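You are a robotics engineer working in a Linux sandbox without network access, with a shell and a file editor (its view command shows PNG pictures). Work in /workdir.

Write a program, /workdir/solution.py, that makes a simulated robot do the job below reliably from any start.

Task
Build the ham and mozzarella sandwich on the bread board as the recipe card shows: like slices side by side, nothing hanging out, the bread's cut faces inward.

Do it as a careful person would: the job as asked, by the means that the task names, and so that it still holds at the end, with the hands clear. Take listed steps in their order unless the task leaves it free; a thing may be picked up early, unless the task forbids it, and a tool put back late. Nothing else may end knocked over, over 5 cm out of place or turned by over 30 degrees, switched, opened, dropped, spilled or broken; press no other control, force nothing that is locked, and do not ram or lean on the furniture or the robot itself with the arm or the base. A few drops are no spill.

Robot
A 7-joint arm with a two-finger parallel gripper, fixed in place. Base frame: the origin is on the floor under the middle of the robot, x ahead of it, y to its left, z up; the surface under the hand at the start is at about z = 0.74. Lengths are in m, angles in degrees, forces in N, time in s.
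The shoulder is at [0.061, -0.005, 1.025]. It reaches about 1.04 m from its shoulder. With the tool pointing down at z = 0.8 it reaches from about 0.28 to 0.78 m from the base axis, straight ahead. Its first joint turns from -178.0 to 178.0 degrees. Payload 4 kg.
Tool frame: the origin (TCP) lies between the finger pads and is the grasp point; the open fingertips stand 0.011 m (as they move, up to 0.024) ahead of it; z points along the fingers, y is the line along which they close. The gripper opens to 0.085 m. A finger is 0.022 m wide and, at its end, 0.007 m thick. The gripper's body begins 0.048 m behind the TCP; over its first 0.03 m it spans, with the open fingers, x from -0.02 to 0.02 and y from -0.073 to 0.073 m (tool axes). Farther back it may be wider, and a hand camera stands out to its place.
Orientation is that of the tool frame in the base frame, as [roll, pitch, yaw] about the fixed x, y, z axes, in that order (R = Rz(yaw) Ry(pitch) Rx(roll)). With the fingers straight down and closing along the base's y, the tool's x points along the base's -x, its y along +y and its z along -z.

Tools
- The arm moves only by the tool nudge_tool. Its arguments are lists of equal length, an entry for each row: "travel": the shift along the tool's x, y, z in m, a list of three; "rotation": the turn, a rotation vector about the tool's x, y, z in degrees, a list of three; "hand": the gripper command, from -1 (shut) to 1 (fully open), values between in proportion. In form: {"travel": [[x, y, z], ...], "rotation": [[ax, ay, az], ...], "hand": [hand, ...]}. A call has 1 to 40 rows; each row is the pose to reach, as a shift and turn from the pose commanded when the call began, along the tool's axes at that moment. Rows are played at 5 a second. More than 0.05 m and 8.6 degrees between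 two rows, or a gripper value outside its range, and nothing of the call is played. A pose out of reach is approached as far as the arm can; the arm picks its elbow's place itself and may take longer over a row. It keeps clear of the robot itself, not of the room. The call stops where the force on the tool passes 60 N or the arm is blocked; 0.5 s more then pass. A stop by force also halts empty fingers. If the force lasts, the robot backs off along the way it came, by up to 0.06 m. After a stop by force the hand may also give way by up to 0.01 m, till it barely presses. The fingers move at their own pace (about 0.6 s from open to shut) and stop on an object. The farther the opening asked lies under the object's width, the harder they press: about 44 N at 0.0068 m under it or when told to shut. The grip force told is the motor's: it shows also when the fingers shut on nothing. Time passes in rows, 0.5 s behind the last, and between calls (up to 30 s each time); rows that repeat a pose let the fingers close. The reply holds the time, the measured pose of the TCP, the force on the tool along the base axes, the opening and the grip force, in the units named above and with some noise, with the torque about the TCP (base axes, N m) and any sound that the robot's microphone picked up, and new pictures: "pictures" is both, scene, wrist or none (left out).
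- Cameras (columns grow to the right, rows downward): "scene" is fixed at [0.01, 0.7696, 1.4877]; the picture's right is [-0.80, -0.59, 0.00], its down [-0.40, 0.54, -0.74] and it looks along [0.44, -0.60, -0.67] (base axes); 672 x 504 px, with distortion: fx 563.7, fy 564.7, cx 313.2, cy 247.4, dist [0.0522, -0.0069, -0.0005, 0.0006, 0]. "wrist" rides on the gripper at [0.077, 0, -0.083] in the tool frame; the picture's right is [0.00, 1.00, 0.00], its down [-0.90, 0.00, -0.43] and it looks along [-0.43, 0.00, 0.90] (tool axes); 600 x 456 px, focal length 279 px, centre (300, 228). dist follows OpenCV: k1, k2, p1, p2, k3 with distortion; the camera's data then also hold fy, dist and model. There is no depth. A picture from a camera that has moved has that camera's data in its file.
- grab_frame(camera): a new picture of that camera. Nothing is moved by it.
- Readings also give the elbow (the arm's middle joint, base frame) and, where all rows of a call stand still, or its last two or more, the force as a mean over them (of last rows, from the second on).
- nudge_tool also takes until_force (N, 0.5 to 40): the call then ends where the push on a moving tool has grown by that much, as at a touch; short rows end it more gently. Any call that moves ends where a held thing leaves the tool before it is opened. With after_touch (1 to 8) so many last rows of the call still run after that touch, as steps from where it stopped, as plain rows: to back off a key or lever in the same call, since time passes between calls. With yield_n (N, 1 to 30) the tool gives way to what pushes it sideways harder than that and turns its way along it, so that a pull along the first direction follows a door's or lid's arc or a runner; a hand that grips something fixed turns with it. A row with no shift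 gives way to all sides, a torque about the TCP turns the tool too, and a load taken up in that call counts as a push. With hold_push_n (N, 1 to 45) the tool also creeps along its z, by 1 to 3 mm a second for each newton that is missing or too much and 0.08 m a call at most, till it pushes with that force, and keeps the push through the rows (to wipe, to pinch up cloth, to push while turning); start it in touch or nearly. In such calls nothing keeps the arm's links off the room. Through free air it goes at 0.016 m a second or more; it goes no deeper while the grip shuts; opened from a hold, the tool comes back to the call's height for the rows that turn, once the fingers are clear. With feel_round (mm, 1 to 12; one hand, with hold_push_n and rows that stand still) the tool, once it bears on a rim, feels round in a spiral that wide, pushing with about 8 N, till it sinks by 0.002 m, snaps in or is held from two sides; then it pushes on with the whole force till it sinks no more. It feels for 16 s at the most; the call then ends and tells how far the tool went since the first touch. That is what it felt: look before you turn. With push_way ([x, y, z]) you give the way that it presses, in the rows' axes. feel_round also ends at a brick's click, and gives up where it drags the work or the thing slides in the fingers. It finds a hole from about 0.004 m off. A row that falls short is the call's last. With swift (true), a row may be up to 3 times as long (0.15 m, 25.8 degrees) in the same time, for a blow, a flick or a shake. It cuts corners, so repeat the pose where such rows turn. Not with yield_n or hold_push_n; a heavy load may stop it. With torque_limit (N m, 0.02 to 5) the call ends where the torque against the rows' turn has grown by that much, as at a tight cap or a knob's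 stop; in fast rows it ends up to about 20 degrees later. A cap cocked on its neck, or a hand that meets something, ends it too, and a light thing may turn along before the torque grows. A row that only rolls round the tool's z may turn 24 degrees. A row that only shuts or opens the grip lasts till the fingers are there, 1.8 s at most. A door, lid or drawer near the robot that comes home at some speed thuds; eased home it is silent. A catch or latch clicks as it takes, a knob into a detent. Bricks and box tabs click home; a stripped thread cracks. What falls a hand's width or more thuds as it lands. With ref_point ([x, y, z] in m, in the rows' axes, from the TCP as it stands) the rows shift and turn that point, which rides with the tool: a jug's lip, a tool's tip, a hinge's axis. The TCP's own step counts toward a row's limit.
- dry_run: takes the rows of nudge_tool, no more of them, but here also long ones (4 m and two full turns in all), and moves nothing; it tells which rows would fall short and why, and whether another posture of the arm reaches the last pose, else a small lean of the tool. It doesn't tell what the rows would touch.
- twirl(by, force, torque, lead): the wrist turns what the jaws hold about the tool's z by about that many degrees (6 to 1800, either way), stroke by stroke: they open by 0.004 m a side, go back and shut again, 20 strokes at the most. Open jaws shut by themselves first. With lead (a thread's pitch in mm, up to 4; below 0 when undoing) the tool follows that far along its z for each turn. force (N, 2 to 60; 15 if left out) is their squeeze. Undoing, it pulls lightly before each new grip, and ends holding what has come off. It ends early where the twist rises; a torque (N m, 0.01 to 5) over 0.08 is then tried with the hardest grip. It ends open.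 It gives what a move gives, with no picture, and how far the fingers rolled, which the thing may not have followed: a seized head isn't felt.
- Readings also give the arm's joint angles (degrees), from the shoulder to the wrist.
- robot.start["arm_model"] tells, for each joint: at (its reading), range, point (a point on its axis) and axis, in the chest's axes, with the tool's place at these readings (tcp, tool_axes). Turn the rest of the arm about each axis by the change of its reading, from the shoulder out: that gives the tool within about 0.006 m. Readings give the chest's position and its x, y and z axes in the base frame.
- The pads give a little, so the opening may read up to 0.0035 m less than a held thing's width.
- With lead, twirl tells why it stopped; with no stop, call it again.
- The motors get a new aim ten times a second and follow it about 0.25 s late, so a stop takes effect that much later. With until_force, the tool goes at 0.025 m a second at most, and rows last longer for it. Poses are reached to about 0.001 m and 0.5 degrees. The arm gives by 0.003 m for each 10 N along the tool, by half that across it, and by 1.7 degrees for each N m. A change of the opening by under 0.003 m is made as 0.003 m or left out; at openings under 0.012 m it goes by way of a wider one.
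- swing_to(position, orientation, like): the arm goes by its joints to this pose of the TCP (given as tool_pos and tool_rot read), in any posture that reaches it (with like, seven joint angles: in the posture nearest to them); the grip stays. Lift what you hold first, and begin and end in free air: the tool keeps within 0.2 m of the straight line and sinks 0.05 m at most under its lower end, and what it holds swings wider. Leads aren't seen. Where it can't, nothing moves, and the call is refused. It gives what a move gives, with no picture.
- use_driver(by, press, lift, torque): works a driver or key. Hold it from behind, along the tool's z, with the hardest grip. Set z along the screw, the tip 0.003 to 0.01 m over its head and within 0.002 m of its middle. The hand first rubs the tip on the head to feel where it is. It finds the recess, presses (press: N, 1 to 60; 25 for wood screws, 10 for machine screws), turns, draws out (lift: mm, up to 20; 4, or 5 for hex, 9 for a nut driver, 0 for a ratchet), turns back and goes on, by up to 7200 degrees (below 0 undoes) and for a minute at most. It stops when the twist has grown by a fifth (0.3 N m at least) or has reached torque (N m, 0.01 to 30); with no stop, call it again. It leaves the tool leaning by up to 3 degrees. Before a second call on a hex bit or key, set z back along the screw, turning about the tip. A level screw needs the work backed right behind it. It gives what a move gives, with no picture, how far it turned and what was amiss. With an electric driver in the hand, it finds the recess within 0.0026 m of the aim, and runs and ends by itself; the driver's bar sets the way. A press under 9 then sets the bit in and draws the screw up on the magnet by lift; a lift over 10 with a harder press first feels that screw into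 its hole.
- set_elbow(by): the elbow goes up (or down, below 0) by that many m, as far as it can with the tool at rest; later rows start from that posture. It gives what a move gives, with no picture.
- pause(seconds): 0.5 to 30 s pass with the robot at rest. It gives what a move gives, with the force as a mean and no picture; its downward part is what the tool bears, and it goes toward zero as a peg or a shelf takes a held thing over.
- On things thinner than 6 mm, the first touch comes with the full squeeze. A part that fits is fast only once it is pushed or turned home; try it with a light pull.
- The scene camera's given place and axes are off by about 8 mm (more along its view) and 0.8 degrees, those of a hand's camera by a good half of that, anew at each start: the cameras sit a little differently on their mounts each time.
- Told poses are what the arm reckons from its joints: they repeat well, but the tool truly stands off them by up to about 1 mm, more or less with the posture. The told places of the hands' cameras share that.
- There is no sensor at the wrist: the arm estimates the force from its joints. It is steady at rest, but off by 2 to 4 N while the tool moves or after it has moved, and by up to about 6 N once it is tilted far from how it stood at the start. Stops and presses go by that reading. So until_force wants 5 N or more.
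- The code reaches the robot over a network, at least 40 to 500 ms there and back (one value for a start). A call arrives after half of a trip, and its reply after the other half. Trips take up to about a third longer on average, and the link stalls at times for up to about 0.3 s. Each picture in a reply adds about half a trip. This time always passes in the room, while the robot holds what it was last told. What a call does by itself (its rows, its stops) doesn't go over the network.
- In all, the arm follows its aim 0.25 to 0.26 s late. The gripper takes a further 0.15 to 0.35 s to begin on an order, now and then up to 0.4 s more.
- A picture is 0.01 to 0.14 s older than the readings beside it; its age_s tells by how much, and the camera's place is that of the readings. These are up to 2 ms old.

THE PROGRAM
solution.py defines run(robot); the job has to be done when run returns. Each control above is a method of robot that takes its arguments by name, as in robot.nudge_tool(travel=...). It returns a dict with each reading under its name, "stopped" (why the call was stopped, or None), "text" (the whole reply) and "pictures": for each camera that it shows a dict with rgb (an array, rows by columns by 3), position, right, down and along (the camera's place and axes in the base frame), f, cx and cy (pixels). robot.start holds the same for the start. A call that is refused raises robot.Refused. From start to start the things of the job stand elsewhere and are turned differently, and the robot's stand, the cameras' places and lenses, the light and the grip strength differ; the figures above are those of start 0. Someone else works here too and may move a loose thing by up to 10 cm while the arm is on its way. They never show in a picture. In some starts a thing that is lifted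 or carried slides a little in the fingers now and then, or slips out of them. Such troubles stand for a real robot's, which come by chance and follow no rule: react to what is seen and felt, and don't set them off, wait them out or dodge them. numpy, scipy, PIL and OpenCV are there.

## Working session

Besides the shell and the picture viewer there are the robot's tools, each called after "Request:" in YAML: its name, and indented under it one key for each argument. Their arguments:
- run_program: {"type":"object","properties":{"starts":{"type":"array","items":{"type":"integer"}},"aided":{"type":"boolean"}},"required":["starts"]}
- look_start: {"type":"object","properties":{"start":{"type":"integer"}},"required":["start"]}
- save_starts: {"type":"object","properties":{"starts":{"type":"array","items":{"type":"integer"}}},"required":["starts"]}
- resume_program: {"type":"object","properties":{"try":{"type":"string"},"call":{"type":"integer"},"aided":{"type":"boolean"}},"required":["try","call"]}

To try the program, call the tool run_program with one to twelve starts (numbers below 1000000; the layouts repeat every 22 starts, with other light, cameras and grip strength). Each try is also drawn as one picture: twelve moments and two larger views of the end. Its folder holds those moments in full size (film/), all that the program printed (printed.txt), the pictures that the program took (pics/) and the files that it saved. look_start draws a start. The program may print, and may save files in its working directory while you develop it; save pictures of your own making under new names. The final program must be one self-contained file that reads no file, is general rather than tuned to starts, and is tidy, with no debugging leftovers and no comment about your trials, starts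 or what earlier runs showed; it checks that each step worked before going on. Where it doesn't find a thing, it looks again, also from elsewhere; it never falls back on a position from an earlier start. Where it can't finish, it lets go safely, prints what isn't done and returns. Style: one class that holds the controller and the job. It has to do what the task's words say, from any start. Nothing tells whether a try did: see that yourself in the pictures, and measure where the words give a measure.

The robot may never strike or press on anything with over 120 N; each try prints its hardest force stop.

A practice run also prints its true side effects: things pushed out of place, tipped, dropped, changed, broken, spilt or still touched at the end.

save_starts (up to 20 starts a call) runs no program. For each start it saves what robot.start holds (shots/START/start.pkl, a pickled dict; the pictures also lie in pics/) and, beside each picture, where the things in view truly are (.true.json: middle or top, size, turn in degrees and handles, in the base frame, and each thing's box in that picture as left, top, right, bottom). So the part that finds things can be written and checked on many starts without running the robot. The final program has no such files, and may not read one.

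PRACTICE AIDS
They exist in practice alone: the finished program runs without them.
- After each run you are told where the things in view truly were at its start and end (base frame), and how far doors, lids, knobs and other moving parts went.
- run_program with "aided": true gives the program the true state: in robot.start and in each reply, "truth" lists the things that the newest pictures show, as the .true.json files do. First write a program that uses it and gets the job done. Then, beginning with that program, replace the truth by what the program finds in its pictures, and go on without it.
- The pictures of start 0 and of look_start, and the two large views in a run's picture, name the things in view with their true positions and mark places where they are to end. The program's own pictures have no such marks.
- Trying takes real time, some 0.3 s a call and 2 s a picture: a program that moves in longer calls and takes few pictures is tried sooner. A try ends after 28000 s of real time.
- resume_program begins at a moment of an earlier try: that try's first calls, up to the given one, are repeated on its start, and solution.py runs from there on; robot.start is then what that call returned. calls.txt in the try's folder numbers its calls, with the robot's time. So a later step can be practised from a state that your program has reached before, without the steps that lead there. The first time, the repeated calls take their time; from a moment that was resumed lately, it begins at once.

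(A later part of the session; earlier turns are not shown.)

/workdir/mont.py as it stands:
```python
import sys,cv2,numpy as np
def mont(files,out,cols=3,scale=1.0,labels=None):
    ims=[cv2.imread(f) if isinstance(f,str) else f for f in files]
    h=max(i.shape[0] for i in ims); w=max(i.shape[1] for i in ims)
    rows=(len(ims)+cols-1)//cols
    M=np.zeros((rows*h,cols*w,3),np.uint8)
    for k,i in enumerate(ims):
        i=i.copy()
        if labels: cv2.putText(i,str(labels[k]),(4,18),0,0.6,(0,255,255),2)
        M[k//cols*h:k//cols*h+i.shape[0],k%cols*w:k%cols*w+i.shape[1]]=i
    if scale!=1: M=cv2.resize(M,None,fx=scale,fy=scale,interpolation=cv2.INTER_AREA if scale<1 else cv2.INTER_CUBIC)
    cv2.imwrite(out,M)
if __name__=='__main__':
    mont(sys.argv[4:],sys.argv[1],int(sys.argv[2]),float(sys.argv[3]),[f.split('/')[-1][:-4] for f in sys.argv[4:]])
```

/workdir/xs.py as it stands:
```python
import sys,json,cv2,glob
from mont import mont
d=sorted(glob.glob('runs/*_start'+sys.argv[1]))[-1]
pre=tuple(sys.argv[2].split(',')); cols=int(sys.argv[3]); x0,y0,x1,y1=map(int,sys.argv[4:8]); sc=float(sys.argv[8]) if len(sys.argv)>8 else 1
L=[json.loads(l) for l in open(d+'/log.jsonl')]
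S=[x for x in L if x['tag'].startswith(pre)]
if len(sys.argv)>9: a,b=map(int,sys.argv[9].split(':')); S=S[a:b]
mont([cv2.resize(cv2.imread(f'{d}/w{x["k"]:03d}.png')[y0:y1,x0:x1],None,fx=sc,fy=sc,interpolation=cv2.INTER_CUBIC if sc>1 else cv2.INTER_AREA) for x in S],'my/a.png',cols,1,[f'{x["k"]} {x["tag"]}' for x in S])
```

```bash
cd /workdir; grep -v "  pic" runs/018_start0/dev.txt | cut -c1-210 | head -150
```

```text
  36.4 survey 90 {'bread board': '([0.5404 0.2292])', 'roll bottom': '([0.4559 0.5207])', 'courgette slice': '()', 'tomato slice': '([ 0.4375 -0.0153], [ 0.4167 -0.1213])', 'mozzarella slice': '([ 0.5091 -0.029
  52.6 survey 0 {'courgette slice': '([0.6212 0.5393])'}
  56.9 locate (<bread board [0.5371 0.2291] yaw 85 base 0.7400 fit 1.00 | true-[-0.  -0.9] yaw 1 z 0.748 tilt 0>, pic) w 0.0853 g 0.1 F -0.3
  65.1 touch 0.7560 w 0.0853 g 0.7 F 2.6
  81.3 calibrate True [-2.8 -2.1 -2.4] [ 0.05 -0.25  0.4 ] table 0.7400184427617134
  84.6 locate (<bread board [0.5385 0.2305] yaw 86 base 0.7400 fit 1.00 | true-[-1.5  0.4] yaw 0 z 0.748 tilt 0>, pic) w 0.0853 g 0.1 F 1.8
  87.8 locate (<roll bottom [0.4535 0.5235] yaw 97 base 0.7440 fit 1.00 | true-[-1.4  0.6] yaw 0 z 0.753 tilt 0>, pic) w 0.0853 g 0.0 F -1.4
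  87.8 choose_grip <G [0.4535 0.5235] h 97 t 0 s 0> w 0.0853 g 0.0 F -1.4
  91.9 lower_around (<G [0.4532 0.5238] h 97 t 0 s 0>, 0.7440) w 0.072 g 0.0 F 1.0
  96.5 close_on True w 0.0532 g 2.9 F 1.8
  97.9 in_hand 0.0010 w 0.0532 g 1.8 z 0.7845 true-[-0.8  0.2] yaw 0 z 0.785 tilt 1
 102.9 in_hand 0.0006 w 0.0532 g 2.6 z 0.7845 true-[-1.6 -0. ] yaw -1 z 0.786 tilt 0
 102.9 stack_stands True w 0.0532 g 2.6 F 0.5
 102.9 set_down > (roll bottom, <G [0.5385 0.2299] h 86 t 0 s 0>, 0.7560)
 114.5 locate (<roll bottom [0.5385 0.2298] yaw 85 base 0.7560 fit 1.00 | true-[-0.8  0.4] yaw -0 z 0.765 tilt 0>, pic) w 0.0853 g 0.0 F -0.6
 114.5 ACCEPT <roll bottom [0.5385 0.2298] yaw 85 base 0.7560 fit 1.00 | true-[-0.8  0.4] yaw -0 z 0.765 tilt 0> SEAT true-[-1.5  0.4] yaw -1 z 0.765 tilt 0
 117.3 locate (<courgette slice [0.6223 0.5438] yaw 97 base 0.7440 fit 1.00 | true-[-0.8  0.4] yaw 0 z 0.747 tilt 0>, pic) w 0.0853 g 0.0 F 0.1
 117.3 choose_grip <G [0.6223 0.5438] h 97 t 20 s 0> w 0.0853 g 0.0 F 0.1
 126.0 touch 0.7441 w 0.0625 g 0.0 F 2.1
 126.0 lower_around (<G [0.6223 0.5441] h 97 t 20 s 0>, 0.7441) w 0.0625 g 0.0 F 2.1
 132.3   STOP hand<close_on<advance stopped in row 4: the held thing left the tool; the commanded pose is  [0.6228, 0.5377, 0.768] [0.5, 0.1, 2.0] 0.0447 0.1
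 133.6 close_on False w 0.0447 g 0.0 F 1.8
 141.1 locate (<courgette slice [0.6228 0.5432] yaw 97 base 0.7440 fit 0.81 | true-[-0.1  0.8] yaw -0 z 0.747 tilt 0>, pic) w 0.0848 g 0.0 F 0.4
 141.1 choose_grip <G [0.6228 0.5432] h 97 t 20 s 0> w 0.0848 g 0.0 F 0.4
 149.7 touch 0.7439 w 0.062 g 0.4 F 2.5
 149.7 lower_around (<G [0.6228 0.5437] h 97 t 20 s 0>, 0.7439) w 0.062 g 0.4 F 2.5
 153.4 close_on False w 0.044 g 0.0 F 1.0
 160.6 locate (<courgette slice [0.6234 0.5436] yaw 98 base 0.7440 fit 0.85 | true-[-0.5  0.5] yaw -1 z 0.747 tilt 0>, pic) w 0.0848 g 0.1 F 2.0
 160.6 choose_grip <G [0.6234 0.5436] h 98 t 22 s 0> w 0.0848 g 0.1 F 2.0
 168.4 touch 0.7442 w 0.062 g 0.3 F 2.0
 168.4 lower_around (<G [0.6232 0.544 ] h 98 t 22 s 0>, 0.7442) w 0.062 g 0.3 F 2.0
 171.1 close_on True w 0.0432 g 0.7 F 1.0
 172.5 in_hand -0.0001 w 0.0432 g 1.1 z 0.7780 true-[-1.9  0.4] yaw -1 z 0.779 tilt 0
 179.1 in_hand -0.0002 w 0.0432 g 1.2 z 0.7930 true-[-1.7  0.5] yaw -0 z 0.794 tilt 0
 179.1 stack_stands True w 0.0432 g 1.2 F 0.9
 179.1 set_down > (courgette slice, <G [0.5385 0.23  ] h 85 t 22 s 0>, 0.7740)
 189.6 locate (<courgette slice [0.5389 0.2285] yaw 85 base 0.7740 fit 0.79 | true-[-1.6  0.8] yaw -0 z 0.778 tilt 0>, pic) w 0.0853 g 0.0 F -0.7
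 189.6 ACCEPT <courgette slice [0.5389 0.2285] yaw 85 base 0.7740 fit 0.79 | true-[-1.6  0.8] yaw -0 z 0.778 tilt 0> SEAT true-[-2.8  0.2] yaw -0 z 0.778 tilt 0
 192.3 locate (<tomato slice [ 0.436 -0.014] yaw -0 base 0.7440 fit 1.00 | true-[-1. -1.] yaw 0 z 0.748 tilt 0>, pic) w 0.0853 g 0.0 F 0.2
 192.3 choose_grip <G [ 0.436 -0.014] h 13 t 0 s 0> w 0.0853 g 0.0 F 0.2
 198.7 touch 0.7439 w 0.066 g 0.0 F 3.2
 198.7 lower_around (<G [ 0.4364 -0.0141] h 13 t 0 s 0>, 0.7439) w 0.066 g 0.0 F 3.2
 201.6 close_on True w 0.0445 g 2.0 F 2.4
 203.0 in_hand 0.0013 w 0.044 g 1.9 z 0.7780 true-[-0.9  0.5] yaw 0 z 0.780 tilt 1
 208.8 in_hand 0.0015 w 0.044 g 2.0 z 0.8000 true-[-1.1 -0.2] yaw 0 z 0.802 tilt 0
 208.8 stack_stands True w 0.044 g 2.0 F 1.2
 208.8 set_down > (tomato slice, <G [0.5407 0.2572] h 85 t 0 s 0>, 0.7810)
 219.3 locate (<tomato slice [0.5408 0.2577] yaw 0 base 0.7810 fit 1.00 | true-[-0.8 -0.7] yaw 0 z 0.785 tilt 0>, pic) w 0.0848 g 0.1 F 0.8
 219.3 ACCEPT <tomato slice [0.5408 0.2577] yaw 0 base 0.7810 fit 1.00 | true-[-0.8 -0.7] yaw 0 z 0.785 tilt 0> SEAT true-[-1.8  0.6] yaw 0 z 0.785 tilt 0
 222.5 locate (<tomato slice [ 0.4159 -0.1201] yaw -0 base 0.7440 fit 1.00 | true-[-0.9 -0.9] yaw 0 z 0.748 tilt 0>, pic) w 0.0848 g 0.1 F -0.4
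 222.5 choose_grip <G [ 0.4159 -0.1201] h -19 t 0 s 0> w 0.0848 g 0.1 F -0.4
 229.1 touch 0.7439 w 0.066 g 0.1 F 1.2
 229.1 lower_around (<G [ 0.4161 -0.1204] h -19 t 0 s 0>, 0.7439) w 0.066 g 0.1 F 1.2
 232.0 close_on True w 0.0445 g 2.9 F 1.5
 233.4 in_hand -0.0003 w 0.0445 g 2.6 z 0.7780 true-[-0.8  0.3] yaw 0 z 0.781 tilt 1
 240.0 in_hand 0.0007 w 0.0445 g 2.7 z 0.8000 true-[-1.4 -0.6] yaw 0 z 0.803 tilt 1
 240.0 stack_stands True w 0.0445 g 2.7 F -2.8
 240.0 set_down > (tomato slice, <G [0.5361 0.2002] h 85 t 0 s 0>, 0.7810)
 252.9 locate (<tomato slice [0.5369 0.2001] yaw -0 base 0.7810 fit 1.00 | true-[-0.9 -1.1] yaw 0 z 0.785 tilt 0>, pic) w 0.0848 g 0.0 F -0.9
 252.9 ACCEPT <tomato slice [0.5369 0.2001] yaw -0 base 0.7810 fit 1.00 | true-[-0.9 -1.1] yaw 0 z 0.785 tilt 0> SEAT true-[-1.9  0. ] yaw 0 z 0.785 tilt 0
 252.9 stack_stands True w 0.0848 g 0.0 F -0.9
 255.4 locate (<mozzarella slice [ 0.5077 -0.0276] yaw -0 base 0.7440 fit 1.00 | true-[-1.7 -0.4] yaw 0 z 0.749 >, pic) w 0.0848 g 0.0 F 0.9
 255.4 choose_grip <G [ 0.5077 -0.0276] h 41 t 0 s 0> w 0.0848 g 0.0 F 0.9
 257.8 lower_around None w 0.066 g 0.0 F -1.2
 261.8 locate (<mozzarella slice [ 0.5076 -0.0276] yaw -0 base 0.7440 fit 1.00 | true-[-1.6 -0.4] yaw 0 z 0.749 >, pic) w 0.0848 g 0.1 F 0.1
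 261.8 choose_grip <G [ 0.5076 -0.0276] h 11 t 0 s 0> w 0.0848 g 0.1 F 0.1
 268.3 touch 0.7441 w 0.066 g 0.7 F 3.8
 268.3 lower_around (<G [ 0.5079 -0.028 ] h 11 t 0 s 0>, 0.7441) w 0.066 g 0.7 F 3.8
 272.0 close_on True w 0.0475 g 3.3 F 1.0
 273.4 in_hand None w 0.0475 g 1.9 z 0.7780 true-[-2.   0.5] yaw 0 z 0.776 
 273.4 give_back > ()
 274.5 set_down > (mozzarella slice, <G [ 0.5079 -0.028 ] h 11 t 0 s 0>, 0.7441)
 283.7 locate (<mozzarella slice [ 0.508  -0.0275] yaw -0 base 0.7440 fit 1.00 | true-[-1.  -0.5] yaw 0 z 0.749 >, pic) w 0.0853 g 0.0 F -0.1
 283.7 choose_grip <G [ 0.508  -0.0275] h 41 t 0 s 0> w 0.0853 g 0.0 F -0.1
 291.1 touch 0.7440 w 0.0665 g 0.9 F 4.0
 291.1 lower_around (<G [ 0.508  -0.0277] h 41 t 0 s 0>, 0.7440) w 0.0665 g 0.9 F 4.0
 295.0 close_on True w 0.0452 g 5.9 F 2.4
 296.3 in_hand None w 0.0447 g 4.2 z 0.7780 true-[-1.3  1.1] yaw 0 z 0.776 
 296.3 give_back > ()
 297.4 set_down > (mozzarella slice, <G [ 0.508  -0.0277] h 41 t 0 s 0>, 0.7440)
 307.6 locate (<mozzarella slice [ 0.5087 -0.0275] yaw -0 base 0.7440 fit 1.00 | true-[-1.7 -0.5] yaw 0 z 0.749 >, pic) w 0.0853 g 0.1 F 0.1
 307.6 choose_grip <G [ 0.5087 -0.0275] h -19 t 0 s 0> w 0.0853 g 0.1 F 0.1
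 314.9 touch 0.7439 w 0.0665 g 0.0 F 0.5
 314.9 lower_around (<G [ 0.5089 -0.0274] h -19 t 0 s 0>, 0.7439) w 0.0665 g 0.0 F 0.5
 317.6 close_on True w 0.0447 g 6.0 F 1.5
 319.1   STOP move<carry<advance stopped in row 4: the held thing left the tool; the commanded pose is  [0.5092, -0.0277, 0.7989] [0.9, 0.2, 0.4] 0.0435 0.0
 320.1 in_hand 0.0037 w 0.0435 g 0.1 z 0.7780 true-[-4.8  1.2] yaw 0 z 0.749 
 327.4 in_hand None w 0.0435 g 0.1 z 0.8080 true-[-226.2  -66.9] yaw 0 z 0.749 
 327.4 give_back > ()
 332.7 locate (<mozzarella slice [ 0.5043 -0.0238] yaw 0 base 0.7440 fit 1.00 | true-[ 0.7 -1.2] yaw 0 z 0.749 >, pic) w 0.0853 g 0.0 F 0.6
 332.7 choose_grip <G [ 0.5043 -0.0238] h 42 t 0 s 0> w 0.0853 g 0.0 F 0.6
 340.2 touch 0.7440 w 0.0665 g 0.2 F 0.9
 340.2 lower_around (<G [ 0.5048 -0.0236] h 42 t 0 s 0>, 0.7440) w 0.0665 g 0.2 F 0.9
 342.9 close_on True w 0.0447 g 5.4 F 0.1
 344.3 in_hand None w 0.0447 g 4.6 z 0.7780 true-[-0.3 -0.7] yaw 0 z 0.784 
 344.3 give_back > ()
 345.4 set_down > (mozzarella slice, <G [ 0.5048 -0.0236] h 42 t 0 s 0>, 0.7440)
 355.4 locate (<mozzarella slice [ 0.5048 -0.0239] yaw 0 base 0.7440 fit 1.00 | true-[ 0.2 -1.1] yaw 0 z 0.749 >, pic) w 0.0853 g 0.1 F 0.6
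 355.4 choose_grip <G [ 0.5048 -0.0239] h 12 t 0 s 0> w 0.0853 g 0.1 F 0.6
 361.8 touch 0.7439 w 0.0665 g 0.0 F 1.1
 361.8 lower_around (<G [ 0.5053 -0.0239] h 12 t 0 s 0>, 0.7439) w 0.0665 g 0.0 F 1.1
 364.7 close_on True w 0.0445 g 4.8 F -0.1
 366.0 in_hand None w 0.0445 g 4.6 z 0.7780 true-[-0.1 -0.4] yaw 0 z 0.784 
 366.0 give_back > ()
 367.1 set_down > (mozzarella slice, <G [ 0.5053 -0.0239] h 12 t 0 s 0>, 0.7439)
 376.9 locate (<mozzarella slice [ 0.5047 -0.0239] yaw -0 base 0.7440 fit 1.00 | true-[ 0.3 -1.1] yaw 0 z 0.749 >, pic) w 0.0853 g 0.1 F 0.9
 376.9 choose_grip <G [ 0.5047 -0.0239] h 72 t 0 s 0> w 0.0853 g 0.1 F 0.9
 385.1 touch 0.7438 w 0.0665 g 0.2 F -0.8
 385.1 lower_around (<G [ 0.5049 -0.0237] h 72 t 0 s 0>, 0.7438) w 0.0665 g 0.2 F -0.8
 387.8 close_on True w 0.0447 g 5.8 F 0.0
 389.2 in_hand 0.0006 w 0.0447 g 5.5 z 0.7780 true-[-1. -1.] yaw 0 z 0.781 
 393.8 in_hand -0.0002 w 0.0447 g 5.3 z 0.8080 true-[-1.  -0.4] yaw 0 z 0.811 
 393.8 stack_stands True w 0.0447 g 5.3 F -0.2
 393.8 set_down > (mozzarella slice, <G [0.5408 0.2589] h 85 t 0 s 0>, 0.7890)
 405.3 locate (<mozzarella slice [0.5412 0.2592] yaw 0 base 0.7890 fit 0.99 | true-[-0.2 -1.2] yaw 0 z 0.794 >, pic) w 0.0853 g 0.1 F -0.4
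 405.3 ACCEPT <mozzarella slice [0.5412 0.2592] yaw 0 base 0.7890 fit 0.99 | true-[-0.2 -1.2] yaw 0 z 0.794 > SEAT true-[-0.7 -0.3] yaw 0 z 0.794 
 407.9 locate (<mozzarella slice [ 0.4867 -0.1344] yaw 0 base 0.7440 fit 1.00 | true-[0.3 0.4] yaw 0 z 0.749 >, pic) w 0.0853 g 0.0 F 1.0
 407.9 choose_grip <G [ 0.4867 -0.1344] h -2 t 0 s 0> w 0.0853 g 0.0 F 1.0
 414.8 touch 0.7441 w 0.0665 g 0.1 F 1.0
 414.8 lower_around (<G [ 0.4875 -0.1341] h -2 t 0 s 0>, 0.7441) w 0.0665 g 0.1 F 1.0
 417.5 close_on True w 0.0465 g 4.5 F 0.7
 418.9 in_hand 0.0031 w 0.046 g 2.4 z 0.7780 true-[-1.2 -0.4] yaw 0 z 0.775 
 425.5 in_hand -0.0059 w 0.0455 g 2.4 z 0.8080 true-[-1.8 -0.4] yaw 0 z 0.805 
 425.5 stack_stands True w 0.0455 g 2.4 F -1.0
 425.5 set_down > (mozzarella slice, <G [0.5366 0.2067] h 85 t 0 s 0>, 0.7890)
 436.0 locate (<mozzarella slice [0.538  0.2073] yaw 0 base 0.7890 fit 1.00 | true-[-1.  -1.3] yaw 0 z 0.794 >, pic) w 0.0853 g 0.1 F 0.3
 436.0 choose_grip <G [0.538  0.2073] h 85 t 0 s 0> w 0.0853 g 0.1 F 0.3
 438.9 lower_around None w 0.0665 g 0.1 F 1.4
 443.4 locate (<mozzarella slice [0.5379 0.2072] yaw 0 base 0.7890 fit 1.00 | true-[-0.9 -1.2] yaw 0 z 0.794 >, pic) w 0.0853 g 0.1 F 0.3
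 443.4 choose_grip <G [0.5379 0.2072] h 85 t 0 s 0> w 0.0853 g 0.1 F 0.3
 447.8 lower_around (<G [0.5379 0.2075] h 85 t 0 s 0>, 0.7890) w 0.0665 g 0.0 F -0.2
 450.7 close_on True w 0.046 g 4.7 F 0.4
 451.8 in_hand 0.0049 w 0.0455 g 2.6 z 0.8080 true-[-2.3  0.4] yaw 0 z 0.805 
 453.4 in_hand 0.0046 w 0.0455 g 2.7 z 0.8080 true-[-2.4  0.2] yaw 0 z 0.805 
 453.4 stack_stands True w 0.0455 g 2.7 F -0.6
 453.4 set_down > (mozzarella slice, <G [0.5358 0.1963] h 85 t 0 s 0>, 0.7890)
 465.7 locate (<mozzarella slice [0.5367 0.1964] yaw 0 base 0.7890 fit 1.00 | true-[-0.7 -1.4] yaw 0 z 0.794 >, pic) w 0.0853 g 0.0 F 0.2
 465.7 ACCEPT <mozzarella slice [0.5367 0.1964] yaw 0 base 0.7890 fit 1.00 | true-[-0.7 -1.4] yaw 0 z 0.794 > SEAT true-[-5.9 -0.3] yaw 0 z 0.794 
 465.7 stack_stands True w 0.0853 g 0.0 F 0.2
 468.2 locate (<ham slice [ 0.5832 -0.0419] yaw 79 base 0.7440 fit 1.00 | true-[-1.1 -0. ] yaw -0 z 0.745 lies_open 1.0>, pic) w 0.0853 g 0.1 F -0.4
 468.2 choose_grip <G [ 0.5783 -0.0675] h -11 t 0 s 1> w 0.0853 g 0.1 F -0.4
 476.3 touch 0.7458 w 0.028 g 0.1 F 0.9
 476.3 lower_around (<G [ 0.5786 -0.0676] h -11 t 0 s 1>, 0.7458) w 0.028 g 0.1 F 0.9
 479.0 close_on True w 0.0027 g 44.2 F 5.9
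 480.9 in_hand 0 w 0.0027 g 43.9 z 0.8330 true-[-1.5  4.5] yaw -76 z 0.809 lies_open 0.28
 485.6 in_hand 0 w 0.0027 g 43.4 z 0.8715 true-[-0.9  1.8] yaw -68 z 0.851 lies_open 0.21
 485.6 stack_stands True w 0.0027 g 43.4 F -0.1
 485.6 set_down > (ham slice, <G [0.539  0.2368] h -5 t 0 s 1>, 0.7975)
 499.6 locate (<ham slice [0.5414 0.2657] yaw 81 base 0.7975 fit 0.86 | true-[-0.8  0.3] yaw 4 z 0.799 lies_open 1.0>, pic) w 0.0848 g 0.0 F -1.5
 499.6 ACCEPT <ham slice [0.5414 0.2657] yaw 81 base 0.7975 fit 0.86 | true-[-0.8  0.3] yaw 4 z 0.799 lies_open 1.0> SEAT true-[2.3 0.3] yaw -0 z 0.799 lies_open 1.0
```

```bash
cd /workdir && cat > lg.sh <<'E'
#!/bin/sh
# lg.sh START [from_t] [to_t] [pattern to drop]
d=$(ls -d /workdir/runs/*_start$1 | tail -1)
awk -v a=${2:-0} -v b=${3:-99999} '$1>=a && $1<=b' $d/dev.txt | grep -v "${4:-  pic\|touch\|stack_stands True\|choose_grip <\|set_down}" | sed 's/, pic)//; s/ slice//g; s/stopped in row//; s/; the commanded pose is//; s/lies_open/op/g; s/the held thing //; s/0\.\([0-9]\)/.\1/g; s/  */ /g' | cut -c1-${W:-170}
E
chmod +x lg.sh; ./lg.sh 0 500 700; echo; ./lg.sh 11 100 200;
```

```text
 503.0 locate (<ham [ .5628 -.1483] yaw 79 base .7440 fit 1.00 | true-[-.8 .7] yaw 1 z .745 op 1.0> w .0848 g .0 F -1.0
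 51.1 lower_around (<G [ .568 -.1228] h -11 t 0 s -1>, .7459) w .0275 g .2 F 1.1
 512.9 close_on True w .0027 g 43.8 F 3.5
 514.8 in_hand 0 w .0027 g 44.0 z .8330 true-[-.8 -4.8] yaw 87 z .810 op .28
 52.2 in_hand 0 w .0027 g 44.0 z .8715 true-[-.4 -3. ] yaw 82 z .851 op .2
 533.3 locate (<ham [.5357 .1983] yaw 86 base .7975 fit .95 | true-[-1.3 .6] yaw -2 z .798 op 1.0> w .0853 g .1 F -2.1
 533.3 ACCEPT <ham [.5357 .1983] yaw 86 base .7975 fit .95 | true-[-1.3 .6] yaw -2 z .798 op 1.0> SEAT true-[0. .9] yaw -1 z .798 op 1.0
 535.9 locate (<rocket leaf [ .652 -.0551] yaw 79 base .7440 fit 1.00 | true-[-.9 -.1] yaw -0 z .745 op 1.0> w .0853 g .0 F .8
 544.3 lower_around (<G [ .652 -.0549] h 79 t 0 s 0>, .7442) w .0465 g .4 F -.6
 556.3 close_on True w .018 g .4 F 1.3
 557.6 in_hand 0 w .018 g .0 z .7770 true-[-2.1 -.7] yaw 0 z .786 op .83
 563.1 in_hand None w .018 g .1 z .8175 true-[-1.5 .1] yaw -0 z .826 op .89
 563.1 give_back > ()
 578.7 locate (<rocket leaf [ .6524 -.0555] yaw 81 base .7440 fit 1.00 | true-[-.5 .3] yaw -0 z .747 op 1.0> w .0853 g .1 F -1.0
 587.4 lower_around (<G [ .6523 -.0564] h 81 t 0 s 0>, .7439) w .046 g .0 F 2.4
 599.2 close_on True w .0192 g .2 F 1.4
 60.5 in_hand None w .0192 g .0 z .7770 true-[-1.7 -.5] yaw -0 z .784 op .89
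 60.5 give_back > ()
 613.8 locate (<rocket leaf [ .6518 -.0568] yaw 80 base .7440 fit 1.00 | true-[-1.3 .5] yaw -1 z .747 op 1.0> w .0853 g .0 F -.5
 622.5 lower_around (<G [ .6517 -.0572] h 80 t 0 s 0>, .7441) w .046 g .0 F 1.5
 629.5 close_on True w .0187 g .4 F 2.5
 63.8 in_hand 0 w .0187 g .1 z .7770 true-[0. .5] yaw 0 z .784 op .87
 636.3 in_hand None w .0187 g .0 z .8175 true-[-.2 .1] yaw -0 z .826 op .89
 636.3 give_back > ()
 651.2 locate (<rocket leaf [ .652 -.0558] yaw 81 base .7440 fit 1.00 | true-[-1.2 -.2] yaw -0 z .747 op 1.0> w .0848 g .1 F .3
 661.7 lower_around (<G [ .6519 -.0565] h 81 t 0 s 0>, .7442) w .046 g .6 F .4
 668.8 close_on True w .0192 g .1 F 1.3
 67.1 in_hand 0 w .0192 g .1 z .7770 true-[ .4 -.2] yaw -1 z .784 op .85
 675.5 in_hand None w .0192 g .0 z .8175 true-[ .4 -.3] yaw -0 z .826 op .89
 675.5 give_back > ()
 69.2 locate (<rocket leaf [ .6554 -.0547] yaw 81 base .7440 fit 1.00 | true-[-1.3 .2] yaw -0 z .747 op 1.0> w .0853 g .1 F .3
 699.7 lower_around (<G [ .6554 -.0552] h 81 t 0 s 0>, .7441) w .046 g .0 F 1.1

 111.2 calibrate True [-2.5 1.5 -.7] [.77 .2 .28] table .7403184427617133
 115.5 locate (<bread board [.6497 .2555] yaw 96 base .7403 fit 1.00 | true-[-.7 -1.2] yaw -0 z .748 tilt 0> w .0851 g .0 F .3
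 119.7 locate (<roll bottom [.5129 .5577] yaw 97 base .7443 fit 1.00 | true-[-.8 -.1] yaw 0 z .753 tilt 0> w .0851 g .1 F .1
 125.9 lower_around (<G [.513 .5579] h 97 t 0 s 0>, .7443) w .0723 g .0 F -.8
 129.3 close_on True w .0531 g 2.6 F .6
 131.1 in_hand .0023 w .0531 g 2.3 z .7848 true-[-.5 -.4] yaw 0 z .784 tilt 0
 139.4 in_hand .0016 w .0531 g 2.1 z .7848 true-[-1. -.3] yaw -0 z .785 tilt 0
 154.4 locate (<roll bottom [.6492 .2534] yaw 97 base .7563 fit 1.00 | true-[-.5 -.7] yaw -1 z .765 tilt 0> w .0848 g .0 F -.5
 154.4 ACCEPT <roll bottom [.6492 .2534] yaw 97 base .7563 fit 1.00 | true-[-.5 -.7] yaw -1 z .765 tilt 0> SEAT true-[-2.5 -0. ] yaw -0 z .765 tilt 0
 158.2 locate (<courgette [.6819 .5771] yaw 97 base .7443 fit 1.00 | true-[-.1 -.1] yaw 0 z .747 tilt 0> w .0848 g .0 F -.5
 158.2 choose_grip None w .0848 g .0 F -.5
 158.2 slide_nearer > (<courgette [.6819 .5771] yaw 97 base .7443 fit 1.00 | true-[-.1 -.1] yaw 0 z .747 tilt 0>
 169.2 lower_around (<G [.6863 .5383] h 97 t 46 s 0>, .7445) w .0621 g .2 F .9
 172.7 close_on False w .0448 g .1 F .2
 181.7 locate (<courgette [.6819 .5772] yaw 97 base .7443 fit 1.00 | true-[-.2 -.1] yaw 0 z .747 tilt 0> w .0848 g .0 F 1.1
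 181.7 choose_grip None w .0848 g .0 F 1.1
 181.7 slide_nearer > (<courgette [.6819 .5772] yaw 97 base .7443 fit 1.00 | true-[-.2 -.1] yaw 0 z .747 tilt 0>
 192.4 lower_around (<G [.6864 .5382] h 97 t 46 s 0>, .7447) w .0621 g .1 F 1.6
 195.9 close_on False w .0448 g .1 F .0
```

```bash
cd /workdir && ./lg.sh 4 30 420 "  pic\|touch\|stack_stands True\|choose_grip <\|set_down\|locate\|lower_around (" | head -70; echo; ./lg.sh 16 0 900 "  pic\|touch\|stack_stands True\|choose_grip <\|set_down\|locate\|lower_around (" | grep -v "close_on True" | head -90
```

```text
 37.4 survey 90 {'bread board': '([.6575 .2148])', 'roll bottom': '([.5238 .5338])', 'courgette': '([.6945 .5338])', 'tomato': '([ .5354 -.0361], [ .5331 -.1443])', 'mozz
 55.3 survey 0 {'roll top': '([.6113 .5355])'}
 86.2 calibrate True [ 1.9 -2.2 2.6] [ .38 0. -.02] table .7403184427617133
 10.6 close_on True w .0531 g 2.6 F 1.3
 102.1 in_hand .0023 w .0531 g 1.9 z .7848 true-[.1 .8] yaw -0 z .784 tilt 1
 107.5 in_hand .0002 w .0531 g 1.7 z .7848 true-[-.8 1.3] yaw -0 z .785 tilt 0
 118.7 ACCEPT <roll bottom [.592 .2121] yaw 32 base .7563 fit 1.00 | true-[-0. -.1] yaw -0 z .765 tilt 0> SEAT true-[-.1 -.2] yaw -0 z .765 tilt 0
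 122.0 choose_grip None w .0853 g .0 F 1.0
 122.0 slide_nearer > (<courgette [.6947 .5317] yaw 89 base .7443 fit 1.00 | true-[.3 .7] yaw -0 z .747 tilt 0>
 133.5 close_on True w .0464 g 2.8 F -.2
 153.1 close_on True w .0464 g 3.5 F -.4
 154.5 in_hand -.0008 w .0464 g 3.9 z .7783 true-[-.1 .9] yaw 0 z .781 tilt 0
 16.0 in_hand -.0007 w .0464 g 3.4 z .7933 true-[-.4 1. ] yaw -0 z .797 tilt 0
 17.3 ACCEPT <courgette [.5922 .213 ] yaw 32 base .7743 fit 1.00 | true-[-.1 .1] yaw -0 z .778 tilt 0> SEAT true-[.5 .7] yaw -0 z .778 tilt 0
 184.7 STOP hand<close_on<advance 4: left the tool [.5381, -.0377, .7668] [.4, 1.1, -1.0] .0476 .1
 186.2 close_on True w .0455 g 1.9 F -.2
 187.6 in_hand .0003 w .0455 g .8 z .7783 true-[-1.1 .4] yaw 0 z .781 tilt 0
 193.5 in_hand .0005 w .0455 g 1.3 z .8003 true-[-.5 .2] yaw 0 z .803 tilt 0
 204.7 ACCEPT <tomato [.6161 .227 ] yaw -0 base .7813 fit 1.00 | true-[-1.1 -0. ] yaw 0 z .785 tilt 0> SEAT true-[-1.6 .2] yaw 0 z .785 tilt 0
 219.6 close_on True w .0447 g 2.4 F .6
 221.0 in_hand .0004 w .0447 g 1.9 z .7783 true-[-.3 .5] yaw 0 z .781 tilt 0
 227.3 in_hand .0001 w .0447 g 1.5 z .8003 true-[-.3 .1] yaw 0 z .803 tilt 0
 237.2 ACCEPT <tomato [.5678 .1964] yaw 0 base .7813 fit 1.00 | true-[-.8 -.4] yaw 0 z .785 tilt 0> SEAT true-[-.7 -.2] yaw 0 z .785 tilt 0
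 251.3 close_on True w .0481 g 2.8 F .6
 252.8 in_hand .0027 w .0481 g 2.1 z .7783 true-[-1.3 .7] yaw 0 z .779 
 258.4 in_hand None w .0481 g 2.0 z .8083 true-[-1.3 1.4] yaw 0 z .809 
 258.4 give_back > ()
 283.0 close_on True w .0476 g 3.4 F -.7
 284.4 in_hand -.0004 w .0476 g 2.6 z .7783 true-[-2.1 1.5] yaw 0 z .781 
 29.9 in_hand None w .0476 g 2.7 z .8083 true-[-1.6 1.1] yaw 0 z .811 
 29.9 give_back > ()
 317.5 close_on True w .0481 g 2.8 F .4
 319.0 in_hand .0007 w .0481 g 2.6 z .7783 true-[-1.9 .7] yaw 0 z .781 
 325.5 in_hand None w .0481 g 2.4 z .8083 true-[-1.9 .8] yaw 0 z .811 
 325.5 give_back > ()
 348.8 close_on True w .0476 g 2.9 F -.2
 35.2 in_hand .0016 w .0476 g 2.1 z .7783 true-[-2.1 1.2] yaw 0 z .780 
 356.5 in_hand None w .0476 g 2.3 z .8083 true-[-1.1 .7] yaw 0 z .810 
 356.5 give_back > ()
 382.6 close_on True w .0481 g 2.5 F -.2
 384.0 in_hand .0004 w .0481 g 2.8 z .7783 true-[-1.8 .7] yaw 0 z .781 
 391.6 in_hand None w .0481 g 2.3 z .8083 true-[-2. 1.6] yaw 0 z .811 
 391.6 give_back > ()
 416.4 close_on True w .0476 g 2.7 F -.1
 417.8 in_hand .0023 w .0476 g 3.0 z .7783 true-[1. 1.] yaw 0 z .780 

 28.4 survey 90 {'bread board': '([.663 .1435])', 'roll bottom': '([.5314 .455 ])', 'courgette': '([.6997 .4215])', 'tomato': '([ .5665 -.111 ], [ .5718 -.2218])', 'mozza
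 6.8 calibrate True [ 3. -1.7 8.8] [ .06 -.07 -.31] table .7401184427617133
 77.6 in_hand .0019 w .0516 g 3.0 z .7846 true-[ .6 -.3] yaw -0 z .783 tilt 0
 84.7 in_hand .0005 w .0516 g 3.5 z .7846 true-[ .2 -.1] yaw -0 z .785 tilt 0
 95.2 ACCEPT <roll bottom [.6657 .1431] yaw 170 base .7561 fit 1.00 | true-[-.3 .1] yaw -0 z .765 tilt 0> SEAT true-[-1. .2] yaw -0 z .765 tilt 0
 112.0 in_hand -.0013 w .0464 g 4.1 z .7781 true-[-1. -.1] yaw 1 z .781 tilt 0
 12.6 in_hand .0002 w .0464 g 3.2 z .7931 true-[-.7 .3] yaw -0 z .792 tilt 1
 131.0 ACCEPT <courgette [.6647 .1428] yaw 170 base .7741 fit 1.00 | true-[-.3 -.3] yaw -0 z .778 tilt 0> SEAT true-[.7 .2] yaw -0 z .778 tilt 0
 146.0 in_hand .0000 w .0432 g 2.9 z .7781 true-[-.3 -.6] yaw 0 z .780 tilt 0
 15.7 in_hand .0007 w .0432 g 2.5 z .8001 true-[-.7 -.2] yaw 0 z .802 tilt 0
 162.2 ACCEPT <tomato [.6362 .1475] yaw -0 base .7811 fit 1.00 | true-[-.2 .5] yaw 0 z .785 tilt 0> SEAT true-[1.1 .2] yaw 0 z .785 tilt 0
 176.8 STOP hand<close_on<advance 4: left the tool [.5756, -.2202, .7664] [.0, -1.0, 1.1] .0456 1.5
 179.7 in_hand -.0009 w .0452 g 1.2 z .7781 true-[-.5 0. ] yaw 0 z .782 tilt 0
 186.5 in_hand -.0002 w .0452 g 1.1 z .8001 true-[-.5 -.4] yaw 0 z .803 tilt 0
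 196.8 ACCEPT <tomato [.6944 .1379] yaw 0 base .7811 fit 1.00 | true-[-.4 .1] yaw 0 z .785 tilt 0> SEAT true-[.3 .2] yaw 0 z .785 tilt 0
 212.6 in_hand .0021 w .0472 g 2.9 z .7781 true-[-0. .2] yaw 0 z .780 
 217.8 in_hand .0019 w .0472 g 2.7 z .8081 true-[-.3 -.2] yaw 0 z .810 
 228.4 ACCEPT <mozzarella [.6358 .1479] yaw -0 base .7891 fit 1.00 | true-[-.8 .1] yaw 0 z .794 > SEAT true-[2.1 .4] yaw 0 z .794 
 244.9 in_hand .0047 w .0472 g 2.9 z .7781 true-[ .9 -1.3] yaw 0 z .777 
 251.5 in_hand .0047 w .0472 g 2.1 z .8081 true-[ .6 -1.1] yaw 0 z .807 
 273.8 in_hand .0024 w .048 g 2.3 z .8081 true-[ .6 -1. ] yaw 0 z .809 
 275.7 in_hand .0031 w .048 g 2.3 z .8081 true-[ .5 -1.3] yaw 0 z .809 
 285.8 ACCEPT <mozzarella [.6918 .1373] yaw -0 base .7891 fit .99 | true-[.2 .7] yaw 0 z .794 > SEAT true-[2.3 .6] yaw 0 z .794 
 302.7 in_hand 0 w .0028 g 21.0 z .8331 true-[-.2 5.5] yaw -77 z .810 op .3
 309.6 in_hand 0 w .0032 g 19.8 z .8716 true-[-2.8 .9] yaw -68 z .850 op .21
 324.7 ACCEPT <ham [.6316 .1475] yaw 168 base .7976 fit .78 | true-[ 3.9 -.7] yaw 1 z .799 op 1.0> SEAT true-[5.2 .6] yaw -1 z .799 op 1.0
 339.3 close_on False w .0 g 15.9 F 3.6
 36.0 in_hand 0 w .0032 g 2.5 z .8331 true-[-1.7 6.9] yaw -73 z .811 op .36
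 368.3 in_hand 0 w .0028 g 2.8 z .8716 true-[.1 4.3] yaw -70 z .851 op .26
 385.8 ACCEPT <ham [.698 .1384] yaw 170 base .7976 fit .96 | true-[-.8 -.8] yaw 1 z .799 op 1.0> SEAT true-[-.5 -1.6] yaw 0 z .799 op 1.0
 389.3 choose_grip None w .0852 g .0 F .8
 389.3 push_nearer > (<rocket leaf [ .7949 -.2113] yaw 92 base .7441 fit 1.00 | true-[ .3 -.1] yaw -0 z .745 op 1.0>)
 42.5 in_hand 0 w .0168 g .1 z .7771 true-[-.8 -.6] yaw 2 z .785 op .83
 427.0 in_hand 0 w .0168 g .0 z .8176 true-[-.4 -1.9] yaw 5 z .825 op .79
 438.4 ACCEPT <rocket leaf [.6304 .1487] yaw -7 base .7996 fit 1.00 | true-[1.5 .5] yaw 2 z .806 op 1.0> SEAT true-[ 1.2 -.1] yaw 5 z .806 op 1.0
 458.1 survey 90 {'rocket leaf': '()'}
 476.5 survey 0 {'rocket leaf': '([ .7903 -.1024])'}
 482.3 choose_grip None w .0852 g .1 F .0
 482.3 push_nearer > (<rocket leaf [ .7903 -.103 ] yaw 93 base .7441 fit 1.00 | true-[-0. -.7] yaw -0 z .745 op 1.0>)
 514.0 in_hand 0 w .0208 g .1 z .7771 true-[-.6 .2] yaw -0 z .786 op .89
 52.7 in_hand 0 w .0208 g .0 z .8176 true-[ .4 -.9] yaw 3 z .827 op .89
 52.7 stack_stands False w .0208 g .0 F .1
 52.7 give_back > ()
 533.4 review > ()
 556.0 in_hand 0 w .0192 g .1 z .7771 true-[ .9 -.1] yaw 0 z .784 op .89
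 562.8 in_hand 0 w .0192 g .1 z .8176 true-[ 1. -.8] yaw 5 z .824 op .83
 562.8 stack_stands False w .0192 g .1 F -.5
 562.8 give_back > ()
 576.9 review > ()
 608.0 in_hand 0 w .0216 g .1 z .7771 true-[-1.1 1.3] yaw -0 z .748 op 1.0
 615.6 in_hand None w .0216 g .1 z .8176 true-[-4.8 80. ] yaw 5 z .806 op 1.0
 615.6 give_back > ()
 646.3 in_hand 0 w .0188 g .1 z .7771 true-[.2 4.6] yaw 0 z .781 op .83
 652.9 in_hand None w .0216 g .2 z .8176 true-[-4.3 79.4] yaw 5 z .806 op 1.0
 652.9 give_back > ()
 668.0 choose_grip None w .0852 g .1 F 1.0
 668.0 push_nearer > (<rocket leaf [ .7822 -.0936] yaw 97 base .7441 fit 1.00 | true-[-.5 -.7] yaw -1 z .748 op 1.0>)
 701.7 in_hand 0 w .0196 g .0 z .7771 true-[-.2 2.8] yaw 1 z .748 op 1.0
 708.4 in_hand None w .0196 g .0 z .8176 true-[-4.4 8.2] yaw 5 z .806 op 1.0
 708.4 give_back > ()
 743.7 in_hand None w .0212 g .1 z .7771 true-[ .8 -4.6] yaw -4 z .748 op 1.0
 743.7 give_back > ()
 771.1 in_hand 0 w .0172 g .1 z .7771 true-[1.4 3.6] yaw -2 z .783 op .7
 777.8 in_hand None w .0212 g .0 z .8176 true-[-3.5 8.8] yaw 5 z .806 op 1.0
 777.8 give_back > ()
```

```bash
cd /workdir && sed -i 's#s/0\\.\\(\[0-9\]\\)/.\\1/g#s/\\([^0-9]\\)0\\.\\([0-9]\\)/\\1.\\2/g#' lg.sh && awk '$2>=117 && $2<=174' runs/018_start0/calls.txt | tr '\n' ';' | sed 's/ s nudge_tool//g'; grep "pic" runs/018_start0/dev.txt | awk '$1>=114 && $1<=190 && $2=="pic"' | cut -c1-70; python3 xs.py 0 "lower_around<advance<run courg,carry<advance<run courg,view<locate<advance courg" 5 130 0 470 456 0.8
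```

```text
70 117.3;71 117.4 s grab_frame;72 120.1;73 121.0;74 121.1 s grab_frame;75 123.2;76 124.1;77 125.1;78 126.0;79 127.0;80 128.7;81 130.4;82 132.3;83 133.6;84 135.4;85 136.8;86 138.7;87 141.1;88 141.1 s grab_frame;89 143.8;90 144.8;91 144.8 s grab_frame;92 146.9;93 147.8;94 148.8;95 149.7;96 150.7;97 151.7;98 153.4;99 155.0;100 156.4;101 158.1;102 160.6;103 160.6 s grab_frame;104 163.2;105 163.3 s grab_frame;106 165.5;107 166.5;108 167.5;109 168.4;110 169.4;111 171.1;112 172.5;113 172.6 s grab_frame; 114.5   pic 23 view<locate<advance roll bottom
 117.3   pic 24 view<locate<advance courgette slice
 121.0   pic 25 lower_around<advance<run courgette slice
 141.1   pic 26 view<locate<advance courgette slice
 144.8   pic 27 lower_around<advance<run courgette slice
 160.6   pic 28 view<locate<advance courgette slice
 163.2   pic 29 lower_around<advance<run courgette slice
 172.5   pic 30 carry<advance<run courgette slice
 179.1   pic 31 carry<advance<run courgette slice
 189.6   pic 32 view<locate<advance courgette slice
```

View /workdir/my/a.png

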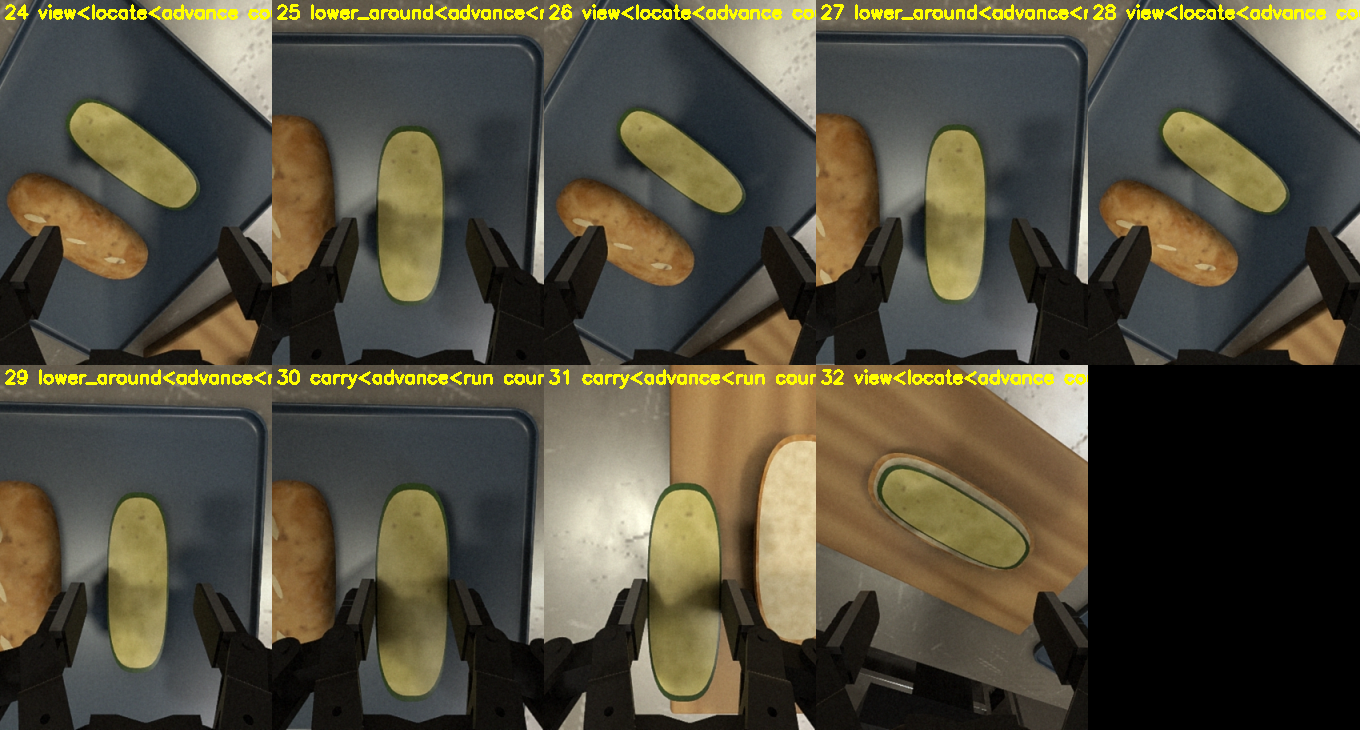

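```bash
cd /workdir && cat > solution.py <<'E'
import cv2
def show(t,o): print(t,o['time_s'],o['tool_pos'],o['tool_rot'],o['force'],'w',o['gripper_width'],'g',o['grasp_force'],o['stopped'])
def run(robot):
    show('start',robot.start); print(robot.start['text'][:600])
    for k in range(5):
        cv2.imwrite(f'p{k}.png',robot.grab_frame(camera='wrist')['pictures']['wrist']['rgb'][:,:,::-1])
        show('pause',robot.pause(seconds=0.5))
E
```

```text
(no output)
```

Request:
resume_program:
  try: "018_start0"
  call: 80
  aided: true

```text
start 0: the program ran to its end; ended at 135 s after 10 calls; force stops 0; side effects: none; picture: runs/019_start0/film.png
truly, at the start (base frame, m): roll bottom middle [0.453, 0.522, 0.753], turned -83.0 degrees; courgette slice middle [0.622, 0.543, 0.747], turned -83.0 degrees; tomato slice middle [0.435, -0.015, 0.748], turned -51.0 degrees; tomato slice middle [0.415, -0.121, 0.748], turned -1.0 degrees; mozzarella slice middle [0.506, -0.028, 0.749]; mozzarella slice middle [0.487, -0.134, 0.749]; ham slice middle [0.583, -0.043, 0.745], its own corners [[0.562, -0.006, 0.745], [0.55, -0.069, 0.745], [0.604, -0.08, 0.745], [0.616, -0.016, 0.745]], 100% lying open; ham slice middle [0.562, -0.149, 0.745], its own corners [[0.541, -0.112, 0.745], [0.53, -0.175, 0.745], [0.583, -0.185, 0.745], [0.596, -0.122, 0.745]], 100% lying open; rocket leaf middle [0.651, -0.056, 0.745], its own corners [[0.643, -0.03, 0.745], [0.634, -0.077, 0.745], [0.66, -0.083, 0.745], [0.669, -0.034, 0.745]], 100% lying open; rocket leaf middle [0.631, -0.162, 0.745], its own corners [[0.623, -0.135, 0.746], [0.614, -0.183, 0.746], [0.639, -0.188, 0.746], [0.649, -0.14, 0.746]], 100% lying open; roll top middle [0.537, 0.533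, 0.756], turned -83.0 degrees; bread board middle [0.538, 0.229, 0.748], turned 86.0 degrees; blue platter middle [0.536, -0.089, 0.745], turned -101.0 degrees
truly, at the end (base frame, m): roll bottom middle [0.538, 0.229, 0.765], turned -95.0 degrees; courgette slice middle [0.622, 0.543, 0.747], turned -83.0 degrees; tomato slice middle [0.435, -0.015, 0.748], turned -51.0 degrees; tomato slice middle [0.415, -0.121, 0.748], turned -1.0 degrees; mozzarella slice middle [0.506, -0.028, 0.749]; mozzarella slice middle [0.487, -0.134, 0.749]; ham slice middle [0.583, -0.043, 0.745], its own corners [[0.562, -0.006, 0.745], [0.55, -0.069, 0.745], [0.604, -0.08, 0.745], [0.616, -0.016, 0.745]], 100% lying open; ham slice middle [0.562, -0.149, 0.745], its own corners [[0.541, -0.112, 0.745], [0.53, -0.175, 0.745], [0.583, -0.185, 0.745], [0.596, -0.122, 0.745]], 100% lying open; rocket leaf middle [0.651, -0.056, 0.745], its own corners [[0.643, -0.03, 0.745], [0.634, -0.077, 0.745], [0.66, -0.083, 0.745], [0.669, -0.034, 0.745]], 100% lying open; rocket leaf middle [0.631, -0.162, 0.745], its own corners [[0.623, -0.135, 0.746], [0.614, -0.183, 0.746], [0.639, -0.188, 0.746], [0.649, -0.14, 0.746]], 100% lying open; roll top middle [0.537, 0.533, 0.756], turned -83.0 degrees; bread board middle [0.538, 0.229, 0.748], turned 86.0 degrees; blue platter middle [0.557, 0.535, 0.745], turned -83.0 degrees; recipe card middle [0.859, 0.201, 0.873], turned -88.0 degrees
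start 128.7 [0.6236, 0.5381, 0.7705] [179.9, -20.1, 97.0] [0.9, 0.1, 1.5] w 0.0625 g 0.1 None
time_s: 128.7
tool_pos: [0.6236, 0.5381, 0.7705]
tool_rot: [179.9, -20.1, 97.0]
force: [0.9, 0.1, 1.5]
ft_torque: [-0.08, 0.02, 0.09]
gripper_width: 0.0625
grasp_force: 0.1
joint angles: [36.3, 77.5, -3.2, 22.7, -15.1, 70.1, 64.2]
elbow: [0.3938, 0.2389, 1.116]
joints allow a turn about the tool's z of: [240.0, -110.0]
chest position: [-0.0, 0.0, 1.0247]
chest axes: [[1.0, 0.0, 0.0], [0.0, 1.0, 0.0], [0.0, 0.0, 1.0]]
pause 129.9 [0.6236, 0.5382, 0.7709] [179.8, -20.1, 97.0] [0.9, 0.4, 1.6] w 0.0625 g 0.1 None
pause 131.1 [0.6235, 0.5381, 0.7707] [179.8, -20.1, 97.0] [0.9, 0.5, 1.7] w 0.0625 g 0.1 None
pause 132.3 [0.6235, 0.5382, 0.7707] [179.8, -20.1, 97.0] [0.9, 0.5, 1.6] w 0.0625 g 0.1 None
pause 133.4 [0.6236, 0.5381, 0.7708] [179.8, -20.1, 97.0] [0.9, 0.4, 1.6] w 0.0625 g 0.0 None
pause 134.6 [0.6235, 0.5381, 0.7707] [179.8, -20.1, 97.0] [0.9, 0.4, 1.7] w 0.0625 g 0.1 None
```

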